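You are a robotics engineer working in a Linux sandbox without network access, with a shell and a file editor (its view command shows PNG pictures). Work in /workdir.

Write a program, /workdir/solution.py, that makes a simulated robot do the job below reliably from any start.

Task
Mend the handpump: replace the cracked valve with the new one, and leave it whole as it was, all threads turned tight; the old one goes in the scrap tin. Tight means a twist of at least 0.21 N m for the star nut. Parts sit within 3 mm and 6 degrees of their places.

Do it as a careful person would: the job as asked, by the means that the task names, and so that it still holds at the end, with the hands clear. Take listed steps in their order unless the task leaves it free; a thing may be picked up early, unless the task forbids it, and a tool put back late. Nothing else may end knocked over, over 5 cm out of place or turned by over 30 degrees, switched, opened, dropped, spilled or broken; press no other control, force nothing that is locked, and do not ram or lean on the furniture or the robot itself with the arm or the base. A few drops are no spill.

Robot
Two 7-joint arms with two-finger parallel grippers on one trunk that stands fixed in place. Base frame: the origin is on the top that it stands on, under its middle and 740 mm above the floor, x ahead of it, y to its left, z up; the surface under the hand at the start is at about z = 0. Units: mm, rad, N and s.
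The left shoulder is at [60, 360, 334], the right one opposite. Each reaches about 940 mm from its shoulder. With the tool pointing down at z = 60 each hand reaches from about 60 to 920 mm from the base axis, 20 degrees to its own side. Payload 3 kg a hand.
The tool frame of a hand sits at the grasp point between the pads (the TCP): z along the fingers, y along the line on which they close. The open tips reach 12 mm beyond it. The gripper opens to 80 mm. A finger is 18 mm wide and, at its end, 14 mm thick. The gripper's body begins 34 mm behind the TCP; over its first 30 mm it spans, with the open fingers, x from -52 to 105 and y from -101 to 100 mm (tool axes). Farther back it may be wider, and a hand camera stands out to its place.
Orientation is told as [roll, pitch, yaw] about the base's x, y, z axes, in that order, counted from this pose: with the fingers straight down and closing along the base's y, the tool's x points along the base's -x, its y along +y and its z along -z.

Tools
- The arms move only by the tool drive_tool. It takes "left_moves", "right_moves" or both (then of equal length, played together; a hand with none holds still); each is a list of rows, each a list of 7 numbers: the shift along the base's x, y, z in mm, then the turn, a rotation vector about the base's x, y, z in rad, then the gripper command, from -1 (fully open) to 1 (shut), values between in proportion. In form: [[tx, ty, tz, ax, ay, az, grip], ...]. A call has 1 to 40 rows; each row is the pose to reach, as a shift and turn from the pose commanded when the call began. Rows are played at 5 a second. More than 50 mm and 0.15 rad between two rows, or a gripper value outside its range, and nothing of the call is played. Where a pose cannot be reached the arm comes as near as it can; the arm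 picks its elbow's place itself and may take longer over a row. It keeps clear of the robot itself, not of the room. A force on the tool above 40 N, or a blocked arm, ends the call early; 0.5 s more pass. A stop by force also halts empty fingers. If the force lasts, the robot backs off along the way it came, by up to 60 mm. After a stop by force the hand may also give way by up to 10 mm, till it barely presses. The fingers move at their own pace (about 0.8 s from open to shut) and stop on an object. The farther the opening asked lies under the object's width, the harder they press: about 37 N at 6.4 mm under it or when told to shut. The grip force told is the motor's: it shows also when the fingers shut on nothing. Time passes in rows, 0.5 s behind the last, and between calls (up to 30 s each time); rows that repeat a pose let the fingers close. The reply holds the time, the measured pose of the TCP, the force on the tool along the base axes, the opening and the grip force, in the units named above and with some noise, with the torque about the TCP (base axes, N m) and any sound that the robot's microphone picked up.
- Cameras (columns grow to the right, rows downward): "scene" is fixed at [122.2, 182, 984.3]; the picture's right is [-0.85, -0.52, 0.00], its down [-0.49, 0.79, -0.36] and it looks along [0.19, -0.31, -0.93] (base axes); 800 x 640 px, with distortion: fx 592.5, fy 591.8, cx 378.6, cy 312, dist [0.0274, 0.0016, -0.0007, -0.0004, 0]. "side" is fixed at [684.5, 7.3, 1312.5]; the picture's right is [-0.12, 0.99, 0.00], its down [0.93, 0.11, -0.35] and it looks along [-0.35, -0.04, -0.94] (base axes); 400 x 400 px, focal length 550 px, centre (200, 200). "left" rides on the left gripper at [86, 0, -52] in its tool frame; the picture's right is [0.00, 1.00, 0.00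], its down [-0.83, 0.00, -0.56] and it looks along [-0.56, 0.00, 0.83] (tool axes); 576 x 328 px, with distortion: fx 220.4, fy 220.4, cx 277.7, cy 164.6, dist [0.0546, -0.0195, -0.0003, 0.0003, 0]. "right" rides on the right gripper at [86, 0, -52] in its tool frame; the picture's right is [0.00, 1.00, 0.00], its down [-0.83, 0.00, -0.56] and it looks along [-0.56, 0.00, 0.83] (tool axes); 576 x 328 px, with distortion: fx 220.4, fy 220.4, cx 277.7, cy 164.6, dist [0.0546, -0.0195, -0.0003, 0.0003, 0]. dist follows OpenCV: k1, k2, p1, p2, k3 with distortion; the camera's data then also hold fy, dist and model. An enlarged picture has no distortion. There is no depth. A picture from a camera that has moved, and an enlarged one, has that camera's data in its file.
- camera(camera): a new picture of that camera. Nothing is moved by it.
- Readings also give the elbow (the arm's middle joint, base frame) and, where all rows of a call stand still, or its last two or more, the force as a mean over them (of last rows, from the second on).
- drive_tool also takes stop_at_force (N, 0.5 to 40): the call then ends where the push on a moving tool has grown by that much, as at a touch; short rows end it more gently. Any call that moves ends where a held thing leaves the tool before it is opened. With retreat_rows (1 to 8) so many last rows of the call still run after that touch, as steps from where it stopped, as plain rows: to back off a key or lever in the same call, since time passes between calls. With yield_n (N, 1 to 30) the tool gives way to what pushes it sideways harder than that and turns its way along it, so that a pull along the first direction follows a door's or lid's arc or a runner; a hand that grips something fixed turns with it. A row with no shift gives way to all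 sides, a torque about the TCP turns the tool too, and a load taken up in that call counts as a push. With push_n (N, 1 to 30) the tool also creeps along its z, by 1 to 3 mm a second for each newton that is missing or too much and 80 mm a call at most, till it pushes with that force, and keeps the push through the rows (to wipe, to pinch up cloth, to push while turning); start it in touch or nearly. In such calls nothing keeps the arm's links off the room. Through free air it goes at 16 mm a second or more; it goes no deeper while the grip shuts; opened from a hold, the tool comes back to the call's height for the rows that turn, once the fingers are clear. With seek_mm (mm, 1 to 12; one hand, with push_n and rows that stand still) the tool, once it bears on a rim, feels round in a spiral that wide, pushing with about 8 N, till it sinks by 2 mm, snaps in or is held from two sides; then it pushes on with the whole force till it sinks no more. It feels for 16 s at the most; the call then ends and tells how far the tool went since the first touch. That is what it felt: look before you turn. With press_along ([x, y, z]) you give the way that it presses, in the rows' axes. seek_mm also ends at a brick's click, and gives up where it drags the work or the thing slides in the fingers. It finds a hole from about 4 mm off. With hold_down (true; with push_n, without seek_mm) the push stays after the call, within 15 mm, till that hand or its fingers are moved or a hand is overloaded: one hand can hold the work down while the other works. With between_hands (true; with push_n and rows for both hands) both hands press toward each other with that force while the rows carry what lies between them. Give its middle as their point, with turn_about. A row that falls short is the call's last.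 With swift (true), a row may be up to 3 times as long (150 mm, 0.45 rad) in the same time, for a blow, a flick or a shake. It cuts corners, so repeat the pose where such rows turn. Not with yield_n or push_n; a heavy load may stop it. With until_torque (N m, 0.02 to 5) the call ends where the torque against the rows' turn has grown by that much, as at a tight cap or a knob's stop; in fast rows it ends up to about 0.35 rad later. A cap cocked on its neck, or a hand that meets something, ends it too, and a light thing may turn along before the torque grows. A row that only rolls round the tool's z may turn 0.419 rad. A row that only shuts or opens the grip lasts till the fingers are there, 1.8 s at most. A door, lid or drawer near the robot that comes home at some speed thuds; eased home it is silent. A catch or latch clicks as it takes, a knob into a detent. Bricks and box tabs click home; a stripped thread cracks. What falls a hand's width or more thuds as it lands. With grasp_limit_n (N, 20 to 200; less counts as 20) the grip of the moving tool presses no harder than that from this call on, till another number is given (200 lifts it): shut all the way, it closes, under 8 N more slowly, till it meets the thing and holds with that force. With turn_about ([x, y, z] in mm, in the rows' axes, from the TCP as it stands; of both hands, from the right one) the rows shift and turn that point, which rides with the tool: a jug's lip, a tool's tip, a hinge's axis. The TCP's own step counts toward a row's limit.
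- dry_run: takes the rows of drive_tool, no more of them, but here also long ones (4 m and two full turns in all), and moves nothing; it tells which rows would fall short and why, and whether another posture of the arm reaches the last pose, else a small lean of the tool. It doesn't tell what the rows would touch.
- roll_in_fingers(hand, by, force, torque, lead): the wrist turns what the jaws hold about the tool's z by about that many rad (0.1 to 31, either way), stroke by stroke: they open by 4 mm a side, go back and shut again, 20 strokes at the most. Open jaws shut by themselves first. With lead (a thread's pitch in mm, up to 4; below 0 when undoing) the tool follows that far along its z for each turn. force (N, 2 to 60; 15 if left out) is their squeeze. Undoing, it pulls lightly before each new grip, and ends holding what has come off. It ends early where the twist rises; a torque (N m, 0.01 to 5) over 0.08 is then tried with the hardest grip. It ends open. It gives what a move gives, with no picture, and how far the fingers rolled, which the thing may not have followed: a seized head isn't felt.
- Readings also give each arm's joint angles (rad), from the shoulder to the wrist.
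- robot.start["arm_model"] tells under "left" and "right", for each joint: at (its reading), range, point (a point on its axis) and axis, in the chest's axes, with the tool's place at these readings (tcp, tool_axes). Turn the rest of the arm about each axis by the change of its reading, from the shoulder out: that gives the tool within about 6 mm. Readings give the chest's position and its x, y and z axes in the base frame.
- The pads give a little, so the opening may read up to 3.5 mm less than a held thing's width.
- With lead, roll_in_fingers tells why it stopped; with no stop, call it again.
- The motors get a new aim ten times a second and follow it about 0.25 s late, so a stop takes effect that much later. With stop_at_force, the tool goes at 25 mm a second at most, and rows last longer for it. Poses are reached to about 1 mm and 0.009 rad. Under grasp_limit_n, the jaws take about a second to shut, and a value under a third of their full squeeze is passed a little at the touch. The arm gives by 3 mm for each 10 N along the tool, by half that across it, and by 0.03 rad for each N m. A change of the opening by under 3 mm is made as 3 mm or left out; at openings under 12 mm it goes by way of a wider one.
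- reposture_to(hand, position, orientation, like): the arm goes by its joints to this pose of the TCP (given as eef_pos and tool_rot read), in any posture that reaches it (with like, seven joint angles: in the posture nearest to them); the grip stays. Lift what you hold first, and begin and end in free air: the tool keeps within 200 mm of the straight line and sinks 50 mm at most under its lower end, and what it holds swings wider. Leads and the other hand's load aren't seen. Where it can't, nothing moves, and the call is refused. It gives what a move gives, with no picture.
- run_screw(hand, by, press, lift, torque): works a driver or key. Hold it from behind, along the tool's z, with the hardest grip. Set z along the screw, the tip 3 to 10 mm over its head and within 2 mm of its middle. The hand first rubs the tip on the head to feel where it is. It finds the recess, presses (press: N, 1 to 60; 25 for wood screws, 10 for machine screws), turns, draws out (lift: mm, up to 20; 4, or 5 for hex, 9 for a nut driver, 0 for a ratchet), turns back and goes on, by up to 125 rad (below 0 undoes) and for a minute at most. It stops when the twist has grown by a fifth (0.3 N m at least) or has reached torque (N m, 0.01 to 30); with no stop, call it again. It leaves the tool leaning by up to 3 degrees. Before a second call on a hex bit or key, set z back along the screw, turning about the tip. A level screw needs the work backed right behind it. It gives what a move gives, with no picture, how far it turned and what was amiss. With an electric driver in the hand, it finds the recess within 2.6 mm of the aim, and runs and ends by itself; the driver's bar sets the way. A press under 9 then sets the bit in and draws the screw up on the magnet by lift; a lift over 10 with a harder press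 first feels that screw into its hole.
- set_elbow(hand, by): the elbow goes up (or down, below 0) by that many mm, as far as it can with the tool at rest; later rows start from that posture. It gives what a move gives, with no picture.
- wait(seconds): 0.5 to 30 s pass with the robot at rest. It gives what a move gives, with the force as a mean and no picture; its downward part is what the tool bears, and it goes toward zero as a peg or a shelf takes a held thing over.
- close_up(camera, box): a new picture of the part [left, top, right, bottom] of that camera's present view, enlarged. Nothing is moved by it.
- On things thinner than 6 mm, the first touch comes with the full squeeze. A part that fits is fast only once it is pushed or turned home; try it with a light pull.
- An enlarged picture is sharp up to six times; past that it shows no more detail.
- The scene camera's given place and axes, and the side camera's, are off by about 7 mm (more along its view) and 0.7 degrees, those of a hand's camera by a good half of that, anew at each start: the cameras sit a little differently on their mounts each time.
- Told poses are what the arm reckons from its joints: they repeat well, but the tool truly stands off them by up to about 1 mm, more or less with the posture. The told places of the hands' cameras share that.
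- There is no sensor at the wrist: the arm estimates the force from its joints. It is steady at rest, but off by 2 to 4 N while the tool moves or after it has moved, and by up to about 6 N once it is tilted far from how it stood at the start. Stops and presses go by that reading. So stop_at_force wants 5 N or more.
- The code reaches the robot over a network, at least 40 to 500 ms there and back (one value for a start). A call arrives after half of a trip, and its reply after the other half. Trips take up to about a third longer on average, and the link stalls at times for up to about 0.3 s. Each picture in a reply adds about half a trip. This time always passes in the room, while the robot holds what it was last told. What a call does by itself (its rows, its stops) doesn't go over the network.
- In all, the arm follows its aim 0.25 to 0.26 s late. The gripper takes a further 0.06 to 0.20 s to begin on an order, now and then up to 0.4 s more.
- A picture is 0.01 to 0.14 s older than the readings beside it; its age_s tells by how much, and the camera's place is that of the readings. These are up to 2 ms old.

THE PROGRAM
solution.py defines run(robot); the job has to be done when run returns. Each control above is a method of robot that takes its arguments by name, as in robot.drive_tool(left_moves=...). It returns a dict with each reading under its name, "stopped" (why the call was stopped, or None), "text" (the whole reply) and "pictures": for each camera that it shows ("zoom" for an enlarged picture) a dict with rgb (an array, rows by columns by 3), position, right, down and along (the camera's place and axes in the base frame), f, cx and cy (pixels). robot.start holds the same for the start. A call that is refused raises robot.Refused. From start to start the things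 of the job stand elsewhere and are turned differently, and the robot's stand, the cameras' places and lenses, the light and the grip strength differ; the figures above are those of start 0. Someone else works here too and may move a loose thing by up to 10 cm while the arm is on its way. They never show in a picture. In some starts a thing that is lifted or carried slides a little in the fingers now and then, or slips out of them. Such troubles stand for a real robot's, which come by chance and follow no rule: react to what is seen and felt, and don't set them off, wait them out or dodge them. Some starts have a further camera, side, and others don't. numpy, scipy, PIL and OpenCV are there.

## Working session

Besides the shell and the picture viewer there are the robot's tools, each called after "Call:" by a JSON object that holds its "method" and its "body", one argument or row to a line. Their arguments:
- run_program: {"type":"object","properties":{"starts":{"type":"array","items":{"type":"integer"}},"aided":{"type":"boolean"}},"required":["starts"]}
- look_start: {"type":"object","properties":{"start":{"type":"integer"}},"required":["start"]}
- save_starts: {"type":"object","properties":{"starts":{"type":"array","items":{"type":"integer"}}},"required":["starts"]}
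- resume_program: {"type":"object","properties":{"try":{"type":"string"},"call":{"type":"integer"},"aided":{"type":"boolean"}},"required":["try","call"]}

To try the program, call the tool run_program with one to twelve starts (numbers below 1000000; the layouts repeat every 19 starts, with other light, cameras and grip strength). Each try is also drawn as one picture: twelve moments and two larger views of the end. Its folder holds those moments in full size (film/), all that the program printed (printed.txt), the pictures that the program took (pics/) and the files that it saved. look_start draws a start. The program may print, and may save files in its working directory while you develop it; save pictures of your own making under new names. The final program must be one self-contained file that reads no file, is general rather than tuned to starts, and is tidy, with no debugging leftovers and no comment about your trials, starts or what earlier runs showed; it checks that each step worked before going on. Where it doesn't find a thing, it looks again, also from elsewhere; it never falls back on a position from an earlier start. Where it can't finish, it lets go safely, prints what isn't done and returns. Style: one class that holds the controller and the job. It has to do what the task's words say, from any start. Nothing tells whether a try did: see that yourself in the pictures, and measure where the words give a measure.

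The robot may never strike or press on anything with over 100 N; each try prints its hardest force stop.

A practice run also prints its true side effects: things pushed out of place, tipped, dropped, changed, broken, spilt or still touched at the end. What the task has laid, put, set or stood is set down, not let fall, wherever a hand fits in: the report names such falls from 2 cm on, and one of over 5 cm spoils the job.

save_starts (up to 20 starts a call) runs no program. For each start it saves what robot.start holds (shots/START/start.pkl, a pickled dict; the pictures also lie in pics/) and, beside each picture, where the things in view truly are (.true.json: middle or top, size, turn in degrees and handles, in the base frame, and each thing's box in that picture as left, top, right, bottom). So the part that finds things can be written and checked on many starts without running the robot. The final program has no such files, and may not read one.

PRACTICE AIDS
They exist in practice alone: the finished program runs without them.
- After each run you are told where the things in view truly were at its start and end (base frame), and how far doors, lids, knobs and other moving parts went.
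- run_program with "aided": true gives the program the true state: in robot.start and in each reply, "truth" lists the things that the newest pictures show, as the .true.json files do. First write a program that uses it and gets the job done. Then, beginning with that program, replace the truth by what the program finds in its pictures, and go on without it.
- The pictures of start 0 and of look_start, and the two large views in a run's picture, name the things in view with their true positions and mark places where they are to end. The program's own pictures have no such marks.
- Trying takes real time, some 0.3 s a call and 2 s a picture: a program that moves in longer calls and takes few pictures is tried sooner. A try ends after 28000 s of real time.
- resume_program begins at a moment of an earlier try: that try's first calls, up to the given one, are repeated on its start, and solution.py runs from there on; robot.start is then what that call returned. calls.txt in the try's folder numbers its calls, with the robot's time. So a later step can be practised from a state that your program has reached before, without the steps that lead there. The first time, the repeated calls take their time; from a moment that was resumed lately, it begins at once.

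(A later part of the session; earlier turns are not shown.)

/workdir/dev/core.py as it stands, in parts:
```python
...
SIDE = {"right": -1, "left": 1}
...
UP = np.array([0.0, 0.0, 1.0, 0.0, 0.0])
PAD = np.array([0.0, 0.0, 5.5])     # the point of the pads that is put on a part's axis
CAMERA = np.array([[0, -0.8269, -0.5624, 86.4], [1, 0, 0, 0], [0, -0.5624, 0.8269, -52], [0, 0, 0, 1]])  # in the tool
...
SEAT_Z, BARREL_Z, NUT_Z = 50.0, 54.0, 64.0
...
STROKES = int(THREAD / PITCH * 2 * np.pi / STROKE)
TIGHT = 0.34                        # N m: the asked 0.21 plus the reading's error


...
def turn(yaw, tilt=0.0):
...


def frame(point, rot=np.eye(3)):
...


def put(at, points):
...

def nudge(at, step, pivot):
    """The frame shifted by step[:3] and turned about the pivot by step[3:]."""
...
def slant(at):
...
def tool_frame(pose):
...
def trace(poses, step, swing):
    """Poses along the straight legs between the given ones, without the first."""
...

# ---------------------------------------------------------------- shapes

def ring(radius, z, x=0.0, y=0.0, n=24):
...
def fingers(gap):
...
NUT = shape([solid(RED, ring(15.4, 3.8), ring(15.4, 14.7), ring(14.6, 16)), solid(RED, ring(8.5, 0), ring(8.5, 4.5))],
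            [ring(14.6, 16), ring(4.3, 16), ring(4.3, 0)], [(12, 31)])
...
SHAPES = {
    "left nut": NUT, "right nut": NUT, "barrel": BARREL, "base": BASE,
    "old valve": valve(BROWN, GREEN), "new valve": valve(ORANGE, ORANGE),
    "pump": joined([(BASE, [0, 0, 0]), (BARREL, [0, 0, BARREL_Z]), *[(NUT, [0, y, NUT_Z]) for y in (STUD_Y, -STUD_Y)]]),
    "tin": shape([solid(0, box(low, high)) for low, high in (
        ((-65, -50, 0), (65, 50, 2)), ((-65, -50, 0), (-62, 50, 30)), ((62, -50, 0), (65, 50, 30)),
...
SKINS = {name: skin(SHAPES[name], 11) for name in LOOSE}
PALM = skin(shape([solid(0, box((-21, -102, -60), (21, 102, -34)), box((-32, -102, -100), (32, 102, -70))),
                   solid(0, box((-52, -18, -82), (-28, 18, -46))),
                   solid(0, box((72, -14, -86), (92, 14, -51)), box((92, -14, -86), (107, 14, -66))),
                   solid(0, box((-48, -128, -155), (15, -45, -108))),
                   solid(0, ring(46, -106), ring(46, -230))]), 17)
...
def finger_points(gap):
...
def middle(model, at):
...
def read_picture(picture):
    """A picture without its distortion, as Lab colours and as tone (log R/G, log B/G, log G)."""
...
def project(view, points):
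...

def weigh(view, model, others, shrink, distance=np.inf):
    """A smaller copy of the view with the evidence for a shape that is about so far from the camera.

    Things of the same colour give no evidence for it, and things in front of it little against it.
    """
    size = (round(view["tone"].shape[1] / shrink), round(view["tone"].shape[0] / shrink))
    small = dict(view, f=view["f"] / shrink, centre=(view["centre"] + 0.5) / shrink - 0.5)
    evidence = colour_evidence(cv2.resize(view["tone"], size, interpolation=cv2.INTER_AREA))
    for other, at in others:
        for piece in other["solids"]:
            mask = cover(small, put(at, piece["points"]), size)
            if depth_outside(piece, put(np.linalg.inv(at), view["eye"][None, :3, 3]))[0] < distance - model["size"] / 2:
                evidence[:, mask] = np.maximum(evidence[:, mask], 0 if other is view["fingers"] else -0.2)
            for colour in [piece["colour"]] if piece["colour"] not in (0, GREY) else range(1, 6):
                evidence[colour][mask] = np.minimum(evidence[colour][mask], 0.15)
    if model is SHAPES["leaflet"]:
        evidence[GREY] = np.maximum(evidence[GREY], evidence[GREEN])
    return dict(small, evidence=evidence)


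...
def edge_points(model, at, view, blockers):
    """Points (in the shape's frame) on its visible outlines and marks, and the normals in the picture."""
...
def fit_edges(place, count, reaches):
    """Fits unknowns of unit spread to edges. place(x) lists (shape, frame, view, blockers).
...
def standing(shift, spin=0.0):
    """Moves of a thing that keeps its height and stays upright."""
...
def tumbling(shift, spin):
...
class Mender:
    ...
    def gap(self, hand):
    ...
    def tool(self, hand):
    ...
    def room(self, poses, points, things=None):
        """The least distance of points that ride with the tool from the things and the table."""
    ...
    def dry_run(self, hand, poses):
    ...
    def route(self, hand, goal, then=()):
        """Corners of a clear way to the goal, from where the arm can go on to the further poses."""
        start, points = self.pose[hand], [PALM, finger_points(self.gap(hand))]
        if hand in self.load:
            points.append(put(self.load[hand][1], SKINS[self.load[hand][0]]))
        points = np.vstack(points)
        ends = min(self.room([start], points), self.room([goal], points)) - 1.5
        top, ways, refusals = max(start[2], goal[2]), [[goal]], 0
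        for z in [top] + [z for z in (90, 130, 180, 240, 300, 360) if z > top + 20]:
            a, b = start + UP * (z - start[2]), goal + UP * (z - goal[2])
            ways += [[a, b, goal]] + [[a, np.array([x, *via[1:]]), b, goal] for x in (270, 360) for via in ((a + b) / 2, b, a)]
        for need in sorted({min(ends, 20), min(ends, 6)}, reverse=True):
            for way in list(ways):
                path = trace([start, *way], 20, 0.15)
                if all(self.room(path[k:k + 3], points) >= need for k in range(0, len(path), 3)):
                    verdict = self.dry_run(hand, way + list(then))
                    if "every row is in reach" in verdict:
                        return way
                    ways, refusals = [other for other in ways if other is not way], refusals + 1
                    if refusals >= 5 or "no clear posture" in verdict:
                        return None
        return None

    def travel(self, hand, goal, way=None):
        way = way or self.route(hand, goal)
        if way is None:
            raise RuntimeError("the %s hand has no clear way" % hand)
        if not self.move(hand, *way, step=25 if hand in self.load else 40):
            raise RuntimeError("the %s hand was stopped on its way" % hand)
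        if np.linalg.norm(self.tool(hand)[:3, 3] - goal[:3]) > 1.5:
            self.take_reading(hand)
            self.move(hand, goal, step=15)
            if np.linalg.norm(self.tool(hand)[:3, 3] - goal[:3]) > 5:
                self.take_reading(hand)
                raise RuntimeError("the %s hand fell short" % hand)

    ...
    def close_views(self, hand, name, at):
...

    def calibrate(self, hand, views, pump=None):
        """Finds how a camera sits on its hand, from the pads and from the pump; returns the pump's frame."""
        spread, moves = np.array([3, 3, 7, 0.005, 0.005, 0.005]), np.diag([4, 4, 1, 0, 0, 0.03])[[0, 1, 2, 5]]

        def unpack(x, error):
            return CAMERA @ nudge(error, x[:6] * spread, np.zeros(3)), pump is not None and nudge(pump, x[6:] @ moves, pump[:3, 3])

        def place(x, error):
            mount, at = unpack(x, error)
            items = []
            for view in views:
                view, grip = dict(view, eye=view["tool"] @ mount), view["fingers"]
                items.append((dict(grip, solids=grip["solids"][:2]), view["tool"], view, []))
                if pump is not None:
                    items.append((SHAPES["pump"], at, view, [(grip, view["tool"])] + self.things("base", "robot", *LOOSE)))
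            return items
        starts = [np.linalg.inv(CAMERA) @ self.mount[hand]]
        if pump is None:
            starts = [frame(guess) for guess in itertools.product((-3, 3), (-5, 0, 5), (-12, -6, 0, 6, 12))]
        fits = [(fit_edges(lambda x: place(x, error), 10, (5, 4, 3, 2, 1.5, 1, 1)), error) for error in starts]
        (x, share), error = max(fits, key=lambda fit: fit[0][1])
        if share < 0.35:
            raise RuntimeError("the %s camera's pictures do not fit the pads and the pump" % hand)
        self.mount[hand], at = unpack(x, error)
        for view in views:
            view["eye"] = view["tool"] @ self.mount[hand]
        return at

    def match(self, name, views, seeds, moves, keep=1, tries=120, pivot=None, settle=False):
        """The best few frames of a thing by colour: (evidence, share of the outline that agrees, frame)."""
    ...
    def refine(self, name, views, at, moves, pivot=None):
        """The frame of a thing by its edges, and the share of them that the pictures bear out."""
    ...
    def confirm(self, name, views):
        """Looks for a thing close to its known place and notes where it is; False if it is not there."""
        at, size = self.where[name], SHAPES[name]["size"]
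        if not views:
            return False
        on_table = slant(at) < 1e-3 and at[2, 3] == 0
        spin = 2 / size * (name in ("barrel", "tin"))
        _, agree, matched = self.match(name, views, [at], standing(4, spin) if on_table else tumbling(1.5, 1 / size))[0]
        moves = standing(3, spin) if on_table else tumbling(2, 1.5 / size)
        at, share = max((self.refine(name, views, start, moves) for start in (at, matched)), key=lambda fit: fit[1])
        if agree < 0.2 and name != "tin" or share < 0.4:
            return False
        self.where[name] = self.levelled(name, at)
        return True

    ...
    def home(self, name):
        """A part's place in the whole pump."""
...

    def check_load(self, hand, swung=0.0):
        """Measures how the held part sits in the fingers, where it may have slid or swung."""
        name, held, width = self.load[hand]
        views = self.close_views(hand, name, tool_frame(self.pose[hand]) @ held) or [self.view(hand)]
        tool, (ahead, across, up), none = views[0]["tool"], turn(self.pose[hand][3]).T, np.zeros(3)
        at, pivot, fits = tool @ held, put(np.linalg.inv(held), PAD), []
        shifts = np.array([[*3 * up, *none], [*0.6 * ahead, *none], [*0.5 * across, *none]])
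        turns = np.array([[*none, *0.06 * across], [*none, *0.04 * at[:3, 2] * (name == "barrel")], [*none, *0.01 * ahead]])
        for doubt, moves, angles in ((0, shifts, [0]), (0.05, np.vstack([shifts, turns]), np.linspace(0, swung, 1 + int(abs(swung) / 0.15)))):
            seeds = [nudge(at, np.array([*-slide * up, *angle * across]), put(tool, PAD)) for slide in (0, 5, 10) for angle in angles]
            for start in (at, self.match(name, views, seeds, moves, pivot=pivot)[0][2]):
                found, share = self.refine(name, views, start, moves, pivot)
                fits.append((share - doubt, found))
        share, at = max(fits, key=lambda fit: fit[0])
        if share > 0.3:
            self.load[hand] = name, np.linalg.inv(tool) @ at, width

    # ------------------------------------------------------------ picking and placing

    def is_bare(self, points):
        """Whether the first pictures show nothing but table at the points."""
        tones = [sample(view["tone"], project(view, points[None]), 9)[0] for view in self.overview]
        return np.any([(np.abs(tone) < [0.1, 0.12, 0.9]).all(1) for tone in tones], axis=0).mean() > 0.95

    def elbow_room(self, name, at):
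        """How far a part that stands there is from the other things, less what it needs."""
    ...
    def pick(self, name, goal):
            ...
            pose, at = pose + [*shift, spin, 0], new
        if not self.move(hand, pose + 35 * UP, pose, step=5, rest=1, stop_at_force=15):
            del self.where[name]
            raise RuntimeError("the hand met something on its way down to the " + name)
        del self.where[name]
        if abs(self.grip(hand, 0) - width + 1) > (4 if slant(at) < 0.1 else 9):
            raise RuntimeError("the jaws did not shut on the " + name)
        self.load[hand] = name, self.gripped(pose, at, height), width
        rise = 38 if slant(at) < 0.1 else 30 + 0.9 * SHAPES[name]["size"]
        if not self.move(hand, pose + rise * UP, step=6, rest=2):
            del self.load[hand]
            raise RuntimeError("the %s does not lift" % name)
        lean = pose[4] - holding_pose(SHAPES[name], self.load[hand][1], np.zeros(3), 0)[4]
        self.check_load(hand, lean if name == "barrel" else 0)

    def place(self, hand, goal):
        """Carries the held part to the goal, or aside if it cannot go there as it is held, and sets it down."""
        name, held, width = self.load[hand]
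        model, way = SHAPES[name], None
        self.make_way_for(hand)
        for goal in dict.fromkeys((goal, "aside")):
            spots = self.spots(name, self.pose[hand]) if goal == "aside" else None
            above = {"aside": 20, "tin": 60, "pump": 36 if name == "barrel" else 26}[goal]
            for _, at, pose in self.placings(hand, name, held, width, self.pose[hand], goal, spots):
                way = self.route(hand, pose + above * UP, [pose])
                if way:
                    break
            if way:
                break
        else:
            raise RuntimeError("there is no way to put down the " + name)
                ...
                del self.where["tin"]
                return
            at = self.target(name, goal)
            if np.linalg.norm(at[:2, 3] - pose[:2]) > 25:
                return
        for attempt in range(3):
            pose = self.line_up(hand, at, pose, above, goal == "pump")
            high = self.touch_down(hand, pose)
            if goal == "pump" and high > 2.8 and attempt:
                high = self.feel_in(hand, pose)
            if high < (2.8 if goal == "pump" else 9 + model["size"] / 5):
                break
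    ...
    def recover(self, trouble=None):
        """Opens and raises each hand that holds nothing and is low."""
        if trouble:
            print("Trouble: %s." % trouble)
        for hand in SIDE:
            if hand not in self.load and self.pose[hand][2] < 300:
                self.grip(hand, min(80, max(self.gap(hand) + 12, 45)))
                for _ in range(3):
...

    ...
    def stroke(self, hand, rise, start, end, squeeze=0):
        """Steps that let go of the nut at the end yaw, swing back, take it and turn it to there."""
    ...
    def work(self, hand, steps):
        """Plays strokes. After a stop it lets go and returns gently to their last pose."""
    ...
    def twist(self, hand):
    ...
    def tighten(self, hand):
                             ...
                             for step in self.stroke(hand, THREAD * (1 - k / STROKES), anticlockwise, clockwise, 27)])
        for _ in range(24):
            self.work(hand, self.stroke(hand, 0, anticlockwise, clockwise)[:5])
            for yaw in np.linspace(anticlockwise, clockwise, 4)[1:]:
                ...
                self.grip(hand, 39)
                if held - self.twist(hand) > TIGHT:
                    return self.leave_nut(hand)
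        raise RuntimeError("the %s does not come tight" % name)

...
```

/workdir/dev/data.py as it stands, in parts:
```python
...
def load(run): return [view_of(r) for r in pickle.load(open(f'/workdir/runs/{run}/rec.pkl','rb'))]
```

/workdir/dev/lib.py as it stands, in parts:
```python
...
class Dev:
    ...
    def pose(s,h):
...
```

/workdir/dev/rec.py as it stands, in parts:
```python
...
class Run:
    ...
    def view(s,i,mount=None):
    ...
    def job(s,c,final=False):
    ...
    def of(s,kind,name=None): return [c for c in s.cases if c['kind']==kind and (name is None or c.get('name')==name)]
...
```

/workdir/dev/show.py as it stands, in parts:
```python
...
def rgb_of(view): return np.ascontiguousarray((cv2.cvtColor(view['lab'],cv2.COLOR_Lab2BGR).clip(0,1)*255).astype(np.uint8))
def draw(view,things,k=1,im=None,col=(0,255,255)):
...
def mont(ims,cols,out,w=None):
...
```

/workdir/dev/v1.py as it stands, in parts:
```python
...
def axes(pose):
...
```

```bash
cd /workdir/dev && cat > t8.py <<'P'
from rec import *
ims=[]
for run,calls in (('017_start11',(271,274)),('017_start9',(338,341)),('017_start0',(344,))):
    R=Run(run)
    for c in R.of('load'):
        if c['call']+1 in calls:
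            m,vs=R.job(c); v=vs[0]; h=c['hand']
            im=draw(v,[(NUT,v['tool']@c['load'][h][1])],col=(0,255,0))
            im=draw(v,[(NUT,v['tool']@c['out'])],im=im)
            ims.append(im)
R=Run('017_start9')
c=R.of('confirm','old valve')[1]; m,vs=R.job(c)
for v in vs[-1:]:
    im=draw(v,[(SHAPES['old valve'],m.home('old valve'))],col=(0,255,0))
    ims.append(draw(v,[(SHAPES['old valve'],c['out'][1])],im=im))
mont(ims,2,'/tmp/a.png',w=720)
P
python t8.py
```

```text
(no output)
```

View /tmp/a.png

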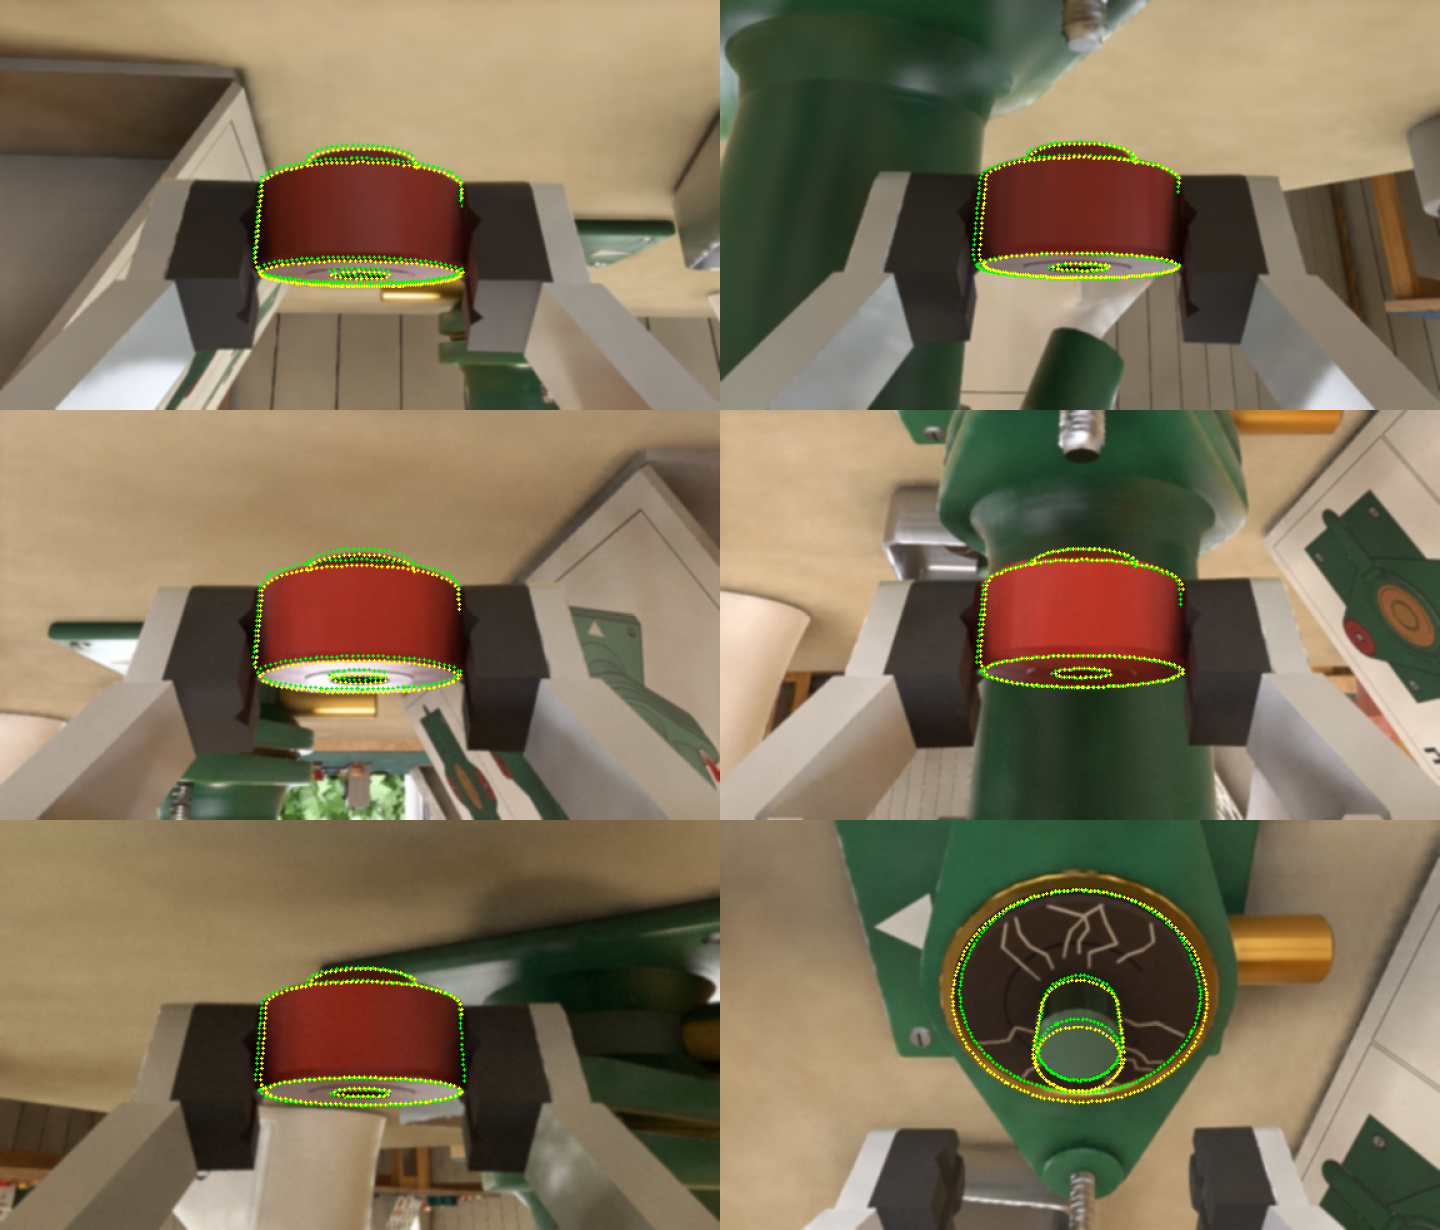

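```bash
cd /workdir/dev && cat t5.py | head -40; cat > t9.py <<'P'
from rec import *
R=Run('017_start2')
c=R.of('calibrate')[1]; m,vs=R.job(c); v=vs[0]
print(c['hand'])
ims=[]
for err in ([2.9,-2.1,-5.0],[0.3,-0.6,-0.3]):
    w=dict(v,eye=v['tool']@CAMERA@frame(err))
    g=dict(v['fingers'],solids=v['fingers']['solids'][:2])
    x,share=fit_edges(lambda x:[(g,v['tool'],dict(v,eye=v['tool']@CAMERA@nudge(frame(err),x*[3,3,7,.005,.005,.005],np.zeros(3))),[])],6,(1.5,1,1))
    print(err,x*[3,3,7,.3,.3,.3],share)
    im=cv2.resize(rgb_of(w),None,fx=3,fy=3,interpolation=cv2.INTER_CUBIC)
    p,_=edge_points(g,v['tool'],w,[])
    for q in project(w,put(v['tool'],p)): cv2.circle(im,tuple(int(x) for x in ((q+0.5)*3-0.5)*8),8,(0,255,255),-1,shift=3)
    ims.append(im[480:900,250:1450])
cv2.imwrite('/tmp/a.png',np.vstack(ims))
P
python t9.py
```

```text
from rec import *
import glob,time
ims=[];res=[]
for f in sorted(glob.glob('../shots/*/start.pkl'))[:]:
    st=pickle.load(open(f,'rb'))
    for h in SIDE:
        v=read_picture(st['pictures'][h]); v.update(tool=v['told']@np.linalg.inv(CAMERA),fingers=fingers(st[h+'_finger_gap']))
        grip=dict(v['fingers'],solids=v['fingers']['solids'][:2]); spread=np.array([3, 3, 7, 0.005, 0.005, 0.005]); out=[]
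        t=time.time()
        for x0 in (-3,3):
          for y0 in (-5,0,5):
            for z0 in (-12,-6,0,6,12):
                e=frame([x0,y0,z0])
                x,sh=fit_edges(lambda x:[(grip,v['tool'],dict(v,eye=v['tool']@CAMERA@nudge(e,x*spread,np.zeros(3))),[])],6,(5,4,3,2,1.5,1,1))
                out.append((sh,nudge(e,x*spread,np.zeros(3))))
        out.sort(key=lambda o:-o[0]); b=out[0]; same=[o for o in out if np.abs(o[1][:3,3]-b[1][:3,3]).max()<1.5]; oth=[o for o in out if np.abs(o[1][:3,3]-b[1][:3,3]).max()>=1.5]
        v['eye']=v['tool']@CAMERA@b[1]
        res.append((b[0],len(same),oth[0][0] if oth else 0,b[1][:3,3].round(1),v,grip,f))
res.sort(key=lambda r:r[0]-r[2])
print(time.time()-t)
for r in res[:12]: print(round(r[0],2),r[1],round(r[2],2),r[3],r[6])
print(np.percentile([r[0] for r in res],[0,10,50,90]),np.std([r[3] for r in res],0),np.mean([r[3] for r in res],0))
mont([draw(r[4],[(r[5],r[4]['tool'])],k=3)[3*170:3*328,3*130:3*426] for r in res[:9]],3,'/tmp/a.png',600)
left
[2.9, -2.1, -5.0] [ 0.04443775  0.10179428 -0.05972413  0.0066526   0.0549785   0.03629442] 0.6382176781585615
[0.3, -0.6, -0.3] [ 0.21959991  0.22662751 -0.14434242 -0.04001851  0.05273624  0.10593006] 0.7110874619970914
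```

View /tmp/a.png

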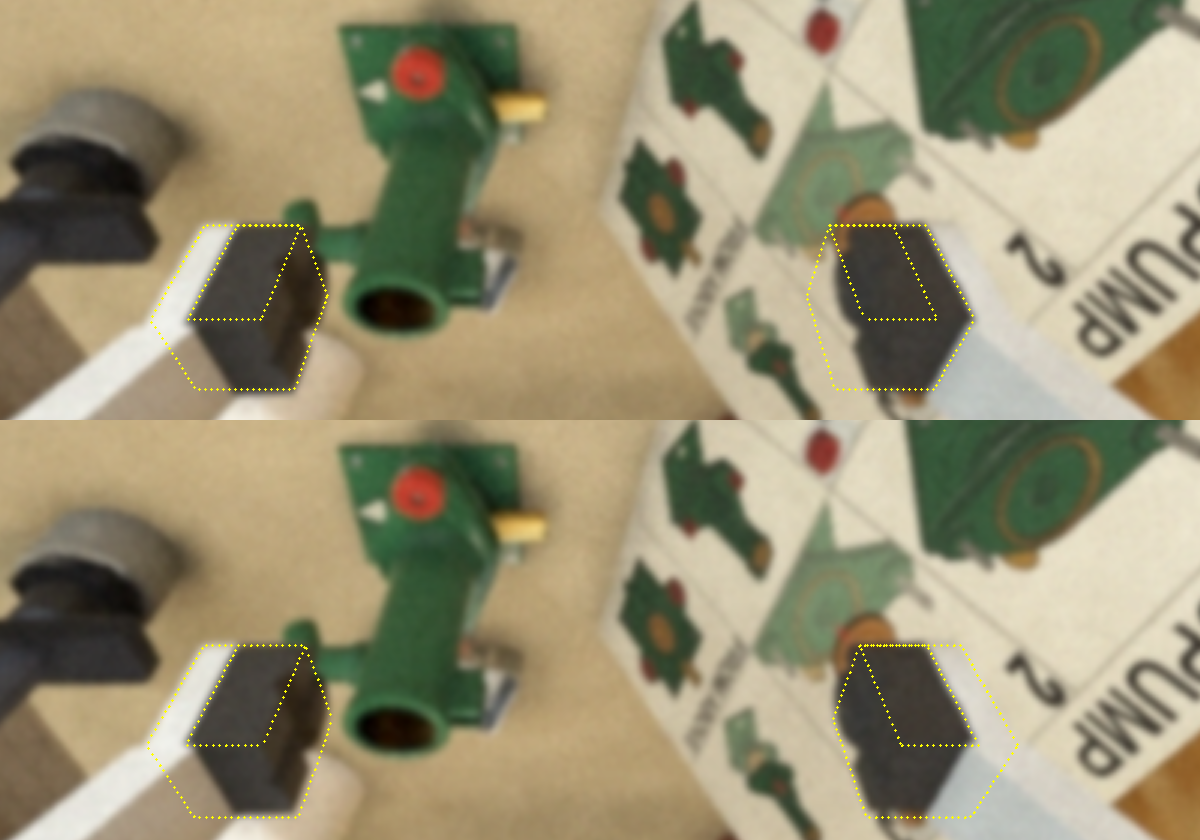

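```bash
cd /workdir/dev && cat > t10.py <<'P'
from rec import *
import glob,time
from multiprocessing import Pool
spread=np.array([3, 3, 7, 0.005, 0.005, 0.005])
SCH={'A':(((-3,3),(-5,0,5),(-12,-6,0,6,12)),(5,4,3,2,1.5,1,1)),
     'B':(((-3,0,3),(-6,-3,0,3,6),(-10,-5,0,5,10)),(2,2,1.5,1,1)),
     'C':(((-3,3),(-5,0,5),(-12,-6,0,6,12)),(2.5,2,2,1.5,1,1)),
     'D':(((-4,0,4),(-6,-3,0,3,6),(-12,-8,-4,0,4,8,12)),(1.5,1.5,1,1))}
def one(v):
    grip=dict(v['fingers'],solids=v['fingers']['solids'][:2]); res={}
    for k,(g,reach) in SCH.items():
        t=time.time(); out=[]
        for p in itertools.product(*g):
            e=frame(p)
            x,sh=fit_edges(lambda x:[(grip,v['tool'],dict(v,eye=v['tool']@CAMERA@nudge(e,x*spread,np.zeros(3))),[])],6,reach)
            out.append((sh,nudge(e,x*spread,np.zeros(3))[:3,3]))
        res[k]=(*max(out,key=lambda o:o[0]),time.time()-t)
    return res
def job(a):
    if a[0]=='run':
        R=Run(a[1]); return a,one(R.view(a[2]))
    st=pickle.load(open(a[1],'rb')); h=a[2]
    v=read_picture(st['pictures'][h]); v.update(tool=v['told']@np.linalg.inv(CAMERA),fingers=fingers(st[h+'_finger_gap']))
    return a,one(v)
jobs=[('run',r,i) for r in ('017_start0','017_start2','017_start9','017_start11') for i in (0,1)]+[('shot',f,h) for f in sorted(glob.glob('../shots/*/start.pkl'))[:40] for h in SIDE]
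with Pool(2) as p: out=p.map(job,jobs)
bad={k:0 for k in SCH}
for a,r in out:
    b=max(r.values(),key=lambda o:o[0])
    off=[k for k in r if np.abs(r[k][1]-b[1]).max()>1.5]
    for k in off: bad[k]+=1
    if off: print(a,{k:(round(r[k][0],2),r[k][1].round(1).tolist()) for k in r})
print(bad,{k:round(np.mean([r[k][2] for _,r in out]),2) for k in SCH},len(out))
P
OMP_NUM_THREADS=1 timeout 570 python t10.py
```

```text
('run', '017_start0', 1) {'A': (np.float64(0.72), [0.1, -1.2, -5.8]), 'B': (np.float64(0.72), [-0.1, -1.4, -5.8]), 'C': (np.float64(0.65), [2.4, -2.9, -10.7]), 'D': (np.float64(0.72), [-0.1, -1.4, -5.8])}
('run', '017_start2', 1) {'A': (np.float64(0.64), [2.9, -2.1, -5.0]), 'B': (np.float64(0.72), [0.5, -0.4, -0.4]), 'C': (np.float64(0.71), [0.6, -0.4, -0.5]), 'D': (np.float64(0.72), [0.5, -0.4, -0.4])}
('run', '017_start9', 0) {'A': (np.float64(0.73), [-0.4, 0.7, 2.9]), 'B': (np.float64(0.73), [-0.3, 0.6, 2.9]), 'C': (np.float64(0.65), [-2.7, -0.9, -1.3]), 'D': (np.float64(0.73), [-0.3, 0.7, 2.9])}
('shot', '../shots/0/start.pkl', 'left') {'A': (np.float64(0.73), [-0.1, -1.3, -5.7]), 'B': (np.float64(0.72), [-0.2, -1.3, -5.7]), 'C': (np.float64(0.67), [-2.6, -2.9, -10.5]), 'D': (np.float64(0.72), [-0.2, -1.3, -5.8])}
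('shot', '../shots/1044/start.pkl', 'left') {'A': (np.float64(0.7), [0.1, 2.6, 5.5]), 'B': (np.float64(0.71), [0.0, 2.6, 5.5]), 'C': (np.float64(0.58), [-2.4, 1.1, 1.2]), 'D': (np.float64(0.7), [0.0, 2.6, 5.5])}
('shot', '../shots/1053/start.pkl', 'right') {'A': (np.float64(0.75), [0.0, -0.2, 2.4]), 'B': (np.float64(0.75), [0.1, -0.2, 2.4]), 'C': (np.float64(0.6), [-2.3, -1.8, -2.1]), 'D': (np.float64(0.75), [0.1, -0.2, 2.4])}
('shot', '../shots/1056/start.pkl', 'right') {'A': (np.float64(0.71), [0.3, -3.6, 1.0]), 'B': (np.float64(0.71), [0.2, -3.7, 1.0]), 'C': (np.float64(0.59), [2.6, -5.5, -3.3]), 'D': (np.float64(0.7), [0.2, -3.7, 1.0])}
('shot', '../shots/1057/start.pkl', 'left') {'A': (np.float64(0.72), [0.4, 5.0, -4.5]), 'B': (np.float64(0.73), [0.3, 5.1, -4.6]), 'C': (np.float64(0.65), [-2.4, 3.5, -9.5]), 'D': (np.float64(0.73), [0.3, 5.1, -4.6])}
('shot', '../shots/1058/start.pkl', 'right') {'A': (np.float64(0.67), [-0.6, 3.5, 8.6]), 'B': (np.float64(0.67), [-0.4, 3.7, 8.5]), 'C': (np.float64(0.58), [2.0, 2.2, 4.6]), 'D': (np.float64(0.67), [-0.4, 3.6, 8.6])}
('shot', '../shots/15/start.pkl', 'right') {'A': (np.float64(0.72), [1.2, -2.7, 2.1]), 'B': (np.float64(0.71), [1.4, -2.6, 2.1]), 'C': (np.float64(0.56), [3.9, -4.3, -2.4]), 'D': (np.float64(0.71), [1.3, -2.6, 2.1])}
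('shot', '../shots/16/start.pkl', 'left') {'A': (np.float64(0.76), [0.1, -3.8, 0.7]), 'B': (np.float64(0.75), [0.2, -3.8, 0.7]), 'C': (np.float64(0.56), [-2.1, -5.6, -3.9]), 'D': (np.float64(0.75), [0.2, -3.9, 0.7])}
('shot', '../shots/17/start.pkl', 'left') {'A': (np.float64(0.69), [0.3, -1.2, 8.4]), 'B': (np.float64(0.68), [0.4, -1.3, 8.4]), 'C': (np.float64(0.59), [-1.9, -2.9, 4.4]), 'D': (np.float64(0.69), [0.4, -1.3, 8.4])}
('shot', '../shots/18/start.pkl', 'left') {'A': (np.float64(0.7), [-2.1, -3.3, 1.6]), 'B': (np.float64(0.7), [-2.1, -3.4, 1.6]), 'C': (np.float64(0.7), [-2.1, -3.3, 1.6]), 'D': (np.float64(0.58), [-4.5, -5.3, -2.8])}
('shot', '../shots/26/start.pkl', 'left') {'A': (np.float64(0.75), [0.4, 0.8, -4.0]), 'B': (np.float64(0.75), [0.3, 0.8, -4.1]), 'C': (np.float64(0.64), [-2.2, -0.9, -8.9]), 'D': (np.float64(0.75), [0.3, 0.9, -4.1])}
{'A': 1, 'B': 0, 'C': 12, 'D': 1} {'A': np.float64(0.32), 'B': np.float64(0.53), 'C': np.float64(0.26), 'D': np.float64(0.58)} 88
```

```bash
cd /workdir/dev && python - <<'P'
s=open('core.py').read()
def rep(a,b,n=1):
    global s
    assert s.count(a)==n,(a,s.count(a))
    s=s.replace(a,b)
rep('''TIGHT = 0.34                        # N m: the asked 0.21 plus the reading's error
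''','''TIGHT = 0.21                        # N m
TWIST_ERROR = 0.12                  # N m, of a reading
''')
rep('''# ---------------------------------------------------------------- shapes
''','''def detours(start, goal):
    """Ways between two poses, short and low ones first: straight, over the top, or round by the table's middle."""
    top, ways = max(start[2], goal[2]), [[goal]]
    for z in [(start[2] + goal[2]) / 2 - 1, top] + [z for z in (90, 130, 180, 240, 300, 360) if z > top + 20]:
        a, b = start + UP * (z - start[2]), goal + UP * (z - goal[2])
        vias = [np.array([x, *via[1:]]) for x in (270, 360) for via in ((a + b) / 2, (a + 5 * b) / 6, a)]
        if z < top:
            ways += [[via, goal] for via in vias]
        else:
            ways += [[a, b, goal]] + [[a, via, b, goal] for via in vias]
    return sorted(ways, key=lambda way: np.linalg.norm(np.diff([start, *way], axis=0)[:, :3] * [1, 1, 1.5], axis=1).sum())


# ---------------------------------------------------------------- shapes
''')
a=s.index('        start, points = self.pose[hand], [PALM, finger_points(self.gap(hand))]')
b=s.index('    def travel(self')
s=s[:a]+'''        points = np.vstack([PALM, finger_points(self.gap(hand))])
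        if hand in self.load:
            points = np.vstack([points, put(self.load[hand][1], SKINS[self.load[hand][0]])])
        start = max((self.pose[hand] + rise * UP for rise in range(0, 70, 8)),
                    key=lambda pose: min(12, self.room([pose], points)))
        ends = max(1, min(self.room([start], points), self.room([goal], points)) - 1.5)
        ways, refusals = [[start, *way] for way in detours(start, goal)], 0
        for need in sorted({min(ends, 20), min(ends, 6)}, reverse=True):
            for way in list(ways):
                path = trace(way, 20, 0.15)
                if all(self.room(path[k:k + 3], points) >= need for k in range(0, len(path), 3)):
                    verdict = self.dry_run(hand, way + list(then))
                    if "every row is in reach" in verdict:
                        return way
                    ways, refusals = [other for other in ways if other is not way], refusals + 1
                    if refusals >= 10 or "no clear posture" in verdict:
                        return None
        return None

'''+s[b:]
rep('''        starts = [np.linalg.inv(CAMERA) @ self.mount[hand]]
        if pump is None:
            starts = [frame(guess) for guess in itertools.product((-3, 3), (-5, 0, 5), (-12, -6, 0, 6, 12))]
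        fits = [(fit_edges(lambda x: place(x, error), 10, (5, 4, 3, 2, 1.5, 1, 1)), error) for error in starts]
''','''        starts, reaches = [np.linalg.inv(CAMERA) @ self.mount[hand]], (5, 4, 3, 2, 1.5, 1, 1)
        if pump is None:
            guesses = itertools.product(range(-6, 7, 2), range(-6, 7, 3), range(-10, 11, 5))
            starts, reaches = [frame(guess) for guess in guesses], (2, 2, 1.5, 1, 1)
        fits = [(fit_edges(lambda x: place(x, error), 10, reaches), error) for error in starts]
''')
rep('''        on_table = slant(at) < 1e-3 and at[2, 3] == 0
        spin = 2 / size * (name in ("barrel", "tin"))
        _, agree, matched = self.match(name, views, [at], standing(4, spin) if on_table else tumbling(1.5, 1 / size))[0]
        moves = standing(3, spin) if on_table else tumbling(2, 1.5 / size)
''','''        level = slant(at) < 1e-3 and min(abs(at[2, 3]), abs(at[2, 3] - SEAT_Z)) < 1e-3
        spin = 2 / size * (name in ("barrel", "tin"))
        _, agree, matched = self.match(name, views, [at], standing(4, spin) if level else tumbling(1.5, 1 / size))[0]
        moves = standing(3, spin) if level else tumbling(2, 1.5 / size)
''')
a=s.index('    def check_load(self')
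b=s.index('    # ------------------------------------------------------------ picking and placing')
s=s[:a]+'''    def check_load(self, hand, swung=0.0):
        """Measures how the held part sits in the fingers, where it may have slid or swung."""
        name, held, width = self.load[hand]
        views = self.close_views(hand, name, tool_frame(self.pose[hand]) @ held) or [self.view(hand)]
        self.load[hand] = name, self.fit_load(name, held, views, turn(self.pose[hand][3]), swung), width

    def fit_load(self, name, held, views, axes, swung):
        """A held part's frame in the tool. A slide is likelier than a swing, and that than any other change."""
        tool, (ahead, across, up), size = views[0]["tool"], axes.T, SHAPES[name]["size"]
        at, pivot, fits = tool @ held, put(np.linalg.inv(held), PAD), []
        slides = np.pad([3 * up, size / 100 * ahead, 0.4 * across], ((0, 0), (0, 3)))
        swings = np.pad([0.06 * across, 0.04 * at[:3, 2] * (name == "barrel"), 0.01 * ahead], ((0, 0), (3, 0)))
        angles = np.linspace(0, swung, 1 + int(abs(swung) / 0.15))
        for doubt, moves, angles in ((0, slides, [0]), (0.05, np.vstack([slides, swings]), angles),
                                     (0.1, tumbling(size / 12, 0.15), [*angles, -0.4, 0.4])):
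            if doubt < 0.1 or max(fit[0] for fit in fits) < 0.6:
                seeds = [nudge(at, np.array([*-slide * size * up, *angle * across]), put(tool, PAD))
                         for slide in (0, 0.1, 0.2, 0.35) for angle in angles]
                for start in (at, self.match(name, views, seeds, moves, tries=40 * len(moves), pivot=pivot)[0][2]):
                    found, share = self.refine(name, views, start, moves, pivot)
                    fits.append((share - doubt, found))
        share, at = max(fits, key=lambda fit: fit[0])
        return np.linalg.inv(tool) @ at if share > 0.3 else held

'''+s[b:]
rep('''            if goal == "pump" and high > 2.8 and attempt:''','''            if goal == "pump" and high > 2.8 and (attempt or name.endswith("nut")):''')
rep('''        """Opens and raises each hand that holds nothing and is low."""
        if trouble:
            print("Trouble: %s." % trouble)
        for hand in SIDE:
            if hand not in self.load and self.pose[hand][2] < 300:
''','''        """Looks how the loads sit now; opens and raises each hand that holds nothing and is low."""
        if trouble:
            print("Trouble: %s." % trouble)
        for hand in SIDE:
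            if hand in self.load:
                self.check_load(hand)
            elif self.pose[hand][2] < 300:
''')
rep('''        for _ in range(24):
            self.work(hand, self.stroke(hand, 0, anticlockwise, clockwise)[:5])''','''        twists = [0.0]
        for _ in range(24):
            self.work(hand, self.stroke(hand, 0, anticlockwise, clockwise)[:5])''')
rep('''                if held - self.twist(hand) > TIGHT:
''','''                twists.append(held - self.twist(hand))
                if twists[-1] > TIGHT + 2 * TWIST_ERROR or min(twists[-2:]) > TIGHT + TWIST_ERROR:
''')
rep('''rise = 38 if slant(at) < 0.1 else 30 + 0.9 * SHAPES[name]["size"]''','''rise = 44 if slant(at) < 0.1 else 30 + 0.9 * SHAPES[name]["size"]''')
rep('''above = {"aside": 20, "tin": 60, "pump": 36 if name == "barrel" else 26}[goal]''','''above = {"aside": 24, "tin": 60, "pump": 26 if name.endswith("nut") else 44}[goal]''')
rep("def weigh(view, model, others, shrink, distance=np.inf):","def weigh(view, model, others, shrink, away=np.inf):")
rep('''[0] < distance - model["size"] / 2:''','''[0] < away - model["size"] / 2:''')
open('core.py','w').write(s)
P
cat t7.py
```

```text
# replays recorded perception cases: t7.py kinds run...
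from rec import *
import sys,time
TRUE = {"barrel": "pump barrel", "old valve": "cracked valve", "new valve": "new valve", "left nut": "star nut","right nut": "star nut", "tin": "scrap tin", "pump": "pump barrel", "leaflet": "leaflet"}
def err(name,at,views):
    seen=[t for v in views[::-1] for t in v['truth'] if t['name']==TRUE[name]]
    if not seen or name=='leaflet': return ''
    model=SHAPES['barrel' if name=='pump' else name]
    c=put(at,model['middle']*[0,0,1]+([-20.5,0,0] if model is BARREL else 0)+np.array([0,0,54*(name=='pump')]))
    t=min(seen,key=lambda t:np.linalg.norm(c-t['centre'])); return 'err %s tilt %s'%((c-t['centre']).round(1),t.get('tilt'))
if __name__=='__main__':
  kinds=sys.argv[1].split(','); lim=int(sys.argv[2])
  for run in sys.argv[3:]:
    r=Run(run); cnt={}
    for k,c in enumerate(r.cases):
        name=c.get('name') or (c['load'][c['hand']][0] if c['kind']=='load' else '')
        if c['kind'] not in kinds and c['kind']+':'+name not in kinds: continue
        cnt[c['kind'],name]=cnt.get((c['kind'],name),0)+1
        if cnt[c['kind'],name]>lim: continue
        m,views=r.job(c); t=time.time(); log=[]
        om,orf=m.match,m.refine
        def mt(*a,**k): o=om(*a,**k); log.append('a%.2f'%o[0][1]); return o
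        def rf(*a,**k): o=orf(*a,**k); log.append('s%.2f'%o[1]); return o
        m.match,m.refine=mt,rf
        if c['kind']=='confirm': ok=m.confirm(name,views); out=(ok,brief(m.where[name]),err(name,m.where[name],views),*log)
        if c['kind']=='rough': f=m.rough_places(name,views); out=[brief(a)+' '+err(name,a,views) for a in f[:2]]
        if c['kind']=='exact': at,sh=m.exact_place(name,views,c['rough']); out=(len(views),brief(at),round(sh,2),err(name,at,views))
        if c['kind']=='load':
            m.close_views=lambda *a:views; m.check_load(c['hand'],*c['args']); at=views[0]['tool']@m.load[c['hand']][1]; out=(brief(at),err(name,at,views),*log)
        print(run[4:],k,c['kind'],name,*out,'%.1fs'%(time.time()-t))
```

```bash
cd /workdir/dev && python - <<'P'
s=open('t7.py').read()
s=s.replace("return 'err %s tilt %s'%((c-t['centre']).round(1),t.get('tilt'))","return 'err %s tilt %s'%((c-t['centre']-BIAS).round(1),t.get('tilt'))")
s=s.replace("def err(","BIAS=np.zeros(3)\ndef err(")
s=s.replace("    r=Run(run); cnt={}\n","""    r=Run(run); cnt={}
    b=[t['centre'] for p in r.pics[:4] for t in p['truth'] if t['name']=='pump barrel']
    BIAS=(r.cases[-1]['where']['base'][:3,3]-b[0]-[19.7,0,0])*[1,1,0] if b else np.zeros(3)
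""")
open('t7.py','w').write(s)
P
(OMP_NUM_THREADS=1 python t7.py "load,confirm:old valve" 9 017_start2 017_start0 > /tmp/o1 &  OMP_NUM_THREADS=1 python t7.py "load,confirm:old valve" 9 017_start9 017_start11 > /tmp/o2; wait); cat /tmp/o1 /tmp/o2 | sed -e 's/  */ /g' -e 's/\[[-0-9., ]*\] h/h/' -e 's/ a0\.[0-9]*//g' -e 's/ s0\./ ./g' | cut -c1-130
```

```text
start2 12 load right nut h-45.4 .6 err [ 1.2 -0.1 0.5] tilt 0 .95 .95 .94 .94 0.3s
start2 17 load left nut h-58.5 .3 err [0.9 1.1 0.3] tilt 0 .94 .94 .93 .75 0.3s
start2 21 load barrel h-0.1 .8 err [0.4 0.2 0.3] tilt 0 .39 .83 .55 .83 0.3s
start2 26 load barrel h8.1 s7.7 err [-0. -3. 5.6] tilt 6 .34 .33 .38 .36 .44 .42 0.5s
start2 27 load barrel h-1.6 s1.1 err [ 2.6 -5.6 4.8] tilt 3 .36 .20 .42 .37 .41 .43 0.5s
start2 29 confirm old valve True h-0.1 .0 err [ 0. 0.6 -0.5] tilt 0 .64 .64 0.1s
start2 30 confirm old valve True h-1.1 .0 err [1.2 1.9 3.3] tilt 0 .80 .77 0.2s
start2 31 load old valve h-1.1 .7 err [ 0.5 -0.1 0.6] tilt 0 .64 .90 .64 .88 0.3s
start2 33 load old valve h-16.0 .0 err [ 0.5 -0.4 -0.1] tilt 1 .94 .92 .92 .92 0.3s
start2 34 confirm old valve True h-15.9 .0 err [ 0.6 0.1 -0.3] tilt 0 .90 .89 0.2s
start0 12 load right nut h-46.9 .5 err [-0.7 -0.8 0.5] tilt 0 .92 .93 .93 .92 0.3s
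start0 17 load left nut h-28.9 .5 err [0.1 0.7 0.2] tilt 0 .95 .94 .96 .74 0.3s
start0 21 load barrel h-0.6 .4 err [-0.2 0.6 -0.3] tilt 0 .81 .69 .81 .53 0.3s
start0 22 load barrel h-0.3 .7 err [-0.6 0.6 -0.1] tilt 0 .79 .63 .83 .65 0.3s
start0 24 confirm old valve True h-0.2 .0 err [-1.1 0.7 -0.5] tilt 0 .64 .57 0.1s
start0 25 confirm old valve True h-1.6 .0 err [-0.1 2.7 4. ] tilt 0 .77 .78 0.2s
start0 26 load old valve h3.1 .5 err [0.2 0.8 0.2] tilt 0 .53 .70 .53 .58 0.3s
start0 28 load old valve h2.7 .7 err [ 0.1 -1.5 -0.4] tilt 1 .85 .81 .83 .85 0.3s
start0 29 confirm old valve True h4.2 .0 err [-0.1 -0.3 -0.5] tilt 0 .87 .88 0.2s
start0 32 load new valve h9.3 .4 err [ 0.2 1.3 -1.6] tilt 0 .90 .91 .89 .89 0.3s
start0 33 load new valve h0.1 .4 err [-0.5 -0.1 -0.6] tilt 0 .90 .84 .90 .91 0.3s
start0 37 load barrel h0.5 .7 err [-1.5 0.5 0.4] tilt 0 .80 .70 .83 .71 0.3s
start0 38 load barrel h0.0 .5 err [-1.2 -0.1 0.5] tilt 0 .79 .68 .78 .61 0.3s
start0 42 load right nut h-47.0 .5 err [-0.3 -0.2 -0. ] tilt 0 .96 .94 .94 .96 0.3s
start0 43 load right nut h0.7 .6 err [-1.2 0.1 -0.1] tilt 0 .93 .93 .93 .66 0.3s
start0 44 load right nut h0.7 .5 err [-1.4 0.4 0.2] tilt 1 .94 .92 .94 .70 0.3s
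start0 47 load left nut h-28.8 .7 err [-0.8 -0.7 0.2] tilt 0 .82 .82 .87 .69 0.3s
start0 48 load left nut h-1.2 .4 err [ 0.1 -2. -0.1] tilt 1 .92 .92 .93 .92 0.3s
start9 12 load right nut h-46.4 .5 err [-0.6 0.3 0.5] tilt 0 s1.00 s1.00 .98 .84 0.3s
start9 17 load left nut h0.8 .6 err [-0.3 0.2 0. ] tilt 1 .92 .93 .91 .73 0.3s
start9 21 load barrel h-0.0 .4 err [-1.9 -0. -0.2] tilt 0 .79 .48 .78 .58 0.3s
start9 22 load barrel h0.2 .4 err [-1.8 -0.2 0.3] tilt 0 .80 .51 .79 .73 0.3s
start9 24 confirm old valve True h0.1 .0 err [-1. 0.6 -0.5] tilt 0 .60 .61 0.1s
start9 25 confirm old valve True h0.1 .0 err [-0.2 3.2 6.5] tilt 0 .76 .67 0.2s
start9 26 load old valve h0.1 .3 err [-0.2 0.4 0.7] tilt 0 .54 .92 .56 .62 0.3s
start9 28 load old valve h-0.3 .0 err [-0.7 -0.2 -0.2] tilt 0 .91 .90 .91 .92 0.3s
start9 29 confirm old valve True h0.3 .0 err [-0.3 0.3 -0.5] tilt 0 .90 .90 0.2s
start9 32 load new valve h-5.3 .7 err [-0.6 1.6 -0.2] tilt 0 .91 .92 .89 .92 0.3s
start9 33 load new valve h-15.1 .0 err [-0.7 1.6 -0.3] tilt 1 .93 .95 .91 .90 0.3s
start9 37 load barrel h0.3 .0 err [-1.4 0.4 -0.1] tilt 0 .80 .72 .79 .74 0.4s
start9 38 load barrel h0.3 .0 err [-0.8 0.5 0.2] tilt 1 .79 .72 .76 .55 0.4s
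start9 42 load right nut h-46.9 .3 err [0.2 0.4 0.1] tilt 0 .95 .94 .92 .81 0.3s
start9 43 load right nut h0.7 .6 err [-0.8 0.8 -0.1] tilt 0 .88 .88 .87 .80 0.3s
start9 46 load left nut h0.4 .2 err [-0.5 -0.2 0.6] tilt 0 .94 .96 .93 .72 0.3s
start9 47 load left nut h-0.7 .8 err [ 0.1 -1.7 -0.1] tilt 0 .89 .90 .90 .90 0.3s
start9 48 load left nut h-1.2 .0 err [ 0.2 -1.5 0.1] tilt 0 .93 .93 .94 .95 0.3s
start11 12 load right nut h-46.4 .5 err [0.9 0.7 0.2] tilt 0 .90 .91 .91 .69 0.3s
start11 17 load left nut h-29.0 .6 err [ 1.2 1. -0.1] tilt 0 .94 .94 .93 .93 0.3s
start11 21 load barrel h0.0 .3 err [-0.3 0.4 0. ] tilt 0 .84 .76 .86 .82 0.3s
start11 22 load barrel h-0.1 .7 err [0.4 0.4 0.1] tilt 0 .88 .73 .86 .80 0.3s
start11 24 confirm old valve True h-0.2 .0 err [ 0.6 0.1 -0.5] tilt 0 .74 .74 0.1s
start11 25 confirm old valve True h-2.4 .0 err [1.1 1.9 2.8] tilt 0 .77 .82 0.2s
start11 26 load old valve h-0.8 .0 err [0.5 0.2 0.4] tilt 0 .68 .91 .62 .80 0.3s
start11 28 load old valve h-0.7 .0 err [ 1. -1. -0.7] tilt 0 .88 .89 .87 .88 0.3s
start11 29 confirm old valve True h-0.0 .0 err [ 1.2 -0.3 -0.6] tilt 0 .90 .90 0.2s
start11 32 load new valve h-16.8 .6 err [-0.1 0.9 -0.6] tilt 0 .88 .91 .86 .91 0.3s
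start11 33 load new valve h-15.6 .0 err [-0.4 1.2 -0.6] tilt 0 .86 .87 .86 .87 0.3s
start11 37 load barrel h-0.3 .4 err [-0.4 -0.1 -0.6] tilt 0 .85 .82 .91 .82 0.3s
start11 38 load barrel h-0.1 .7 err [-1.1 0.7 -0.1] tilt 0 .85 .82 .85 .84 0.3s
start11 42 load right nut h-46.5 .8 err [0.3 0.5 0.7] tilt 0 .94 .94 .94 .72 0.3s
start11 43 load right nut h0.9 .5 err [0.5 0.4 0.5] tilt 0 .87 .88 .90 .74 0.3s
start11 44 load right nut h0.9 .4 err [-1.2 1.8 -0.1] tilt 0 .91 .88 .91 .74 0.3s
start11 47 load left nut h-29.0 .5 err [ 1.4 -0.6 -0.2] tilt 0 .91 .91 .93 .79 0.3s
start11 48 load left nut h-1.3 .0 err [ 1.5 -1.2 -0.4] tilt 0 .88 .87 .88 .87 0.3s
```

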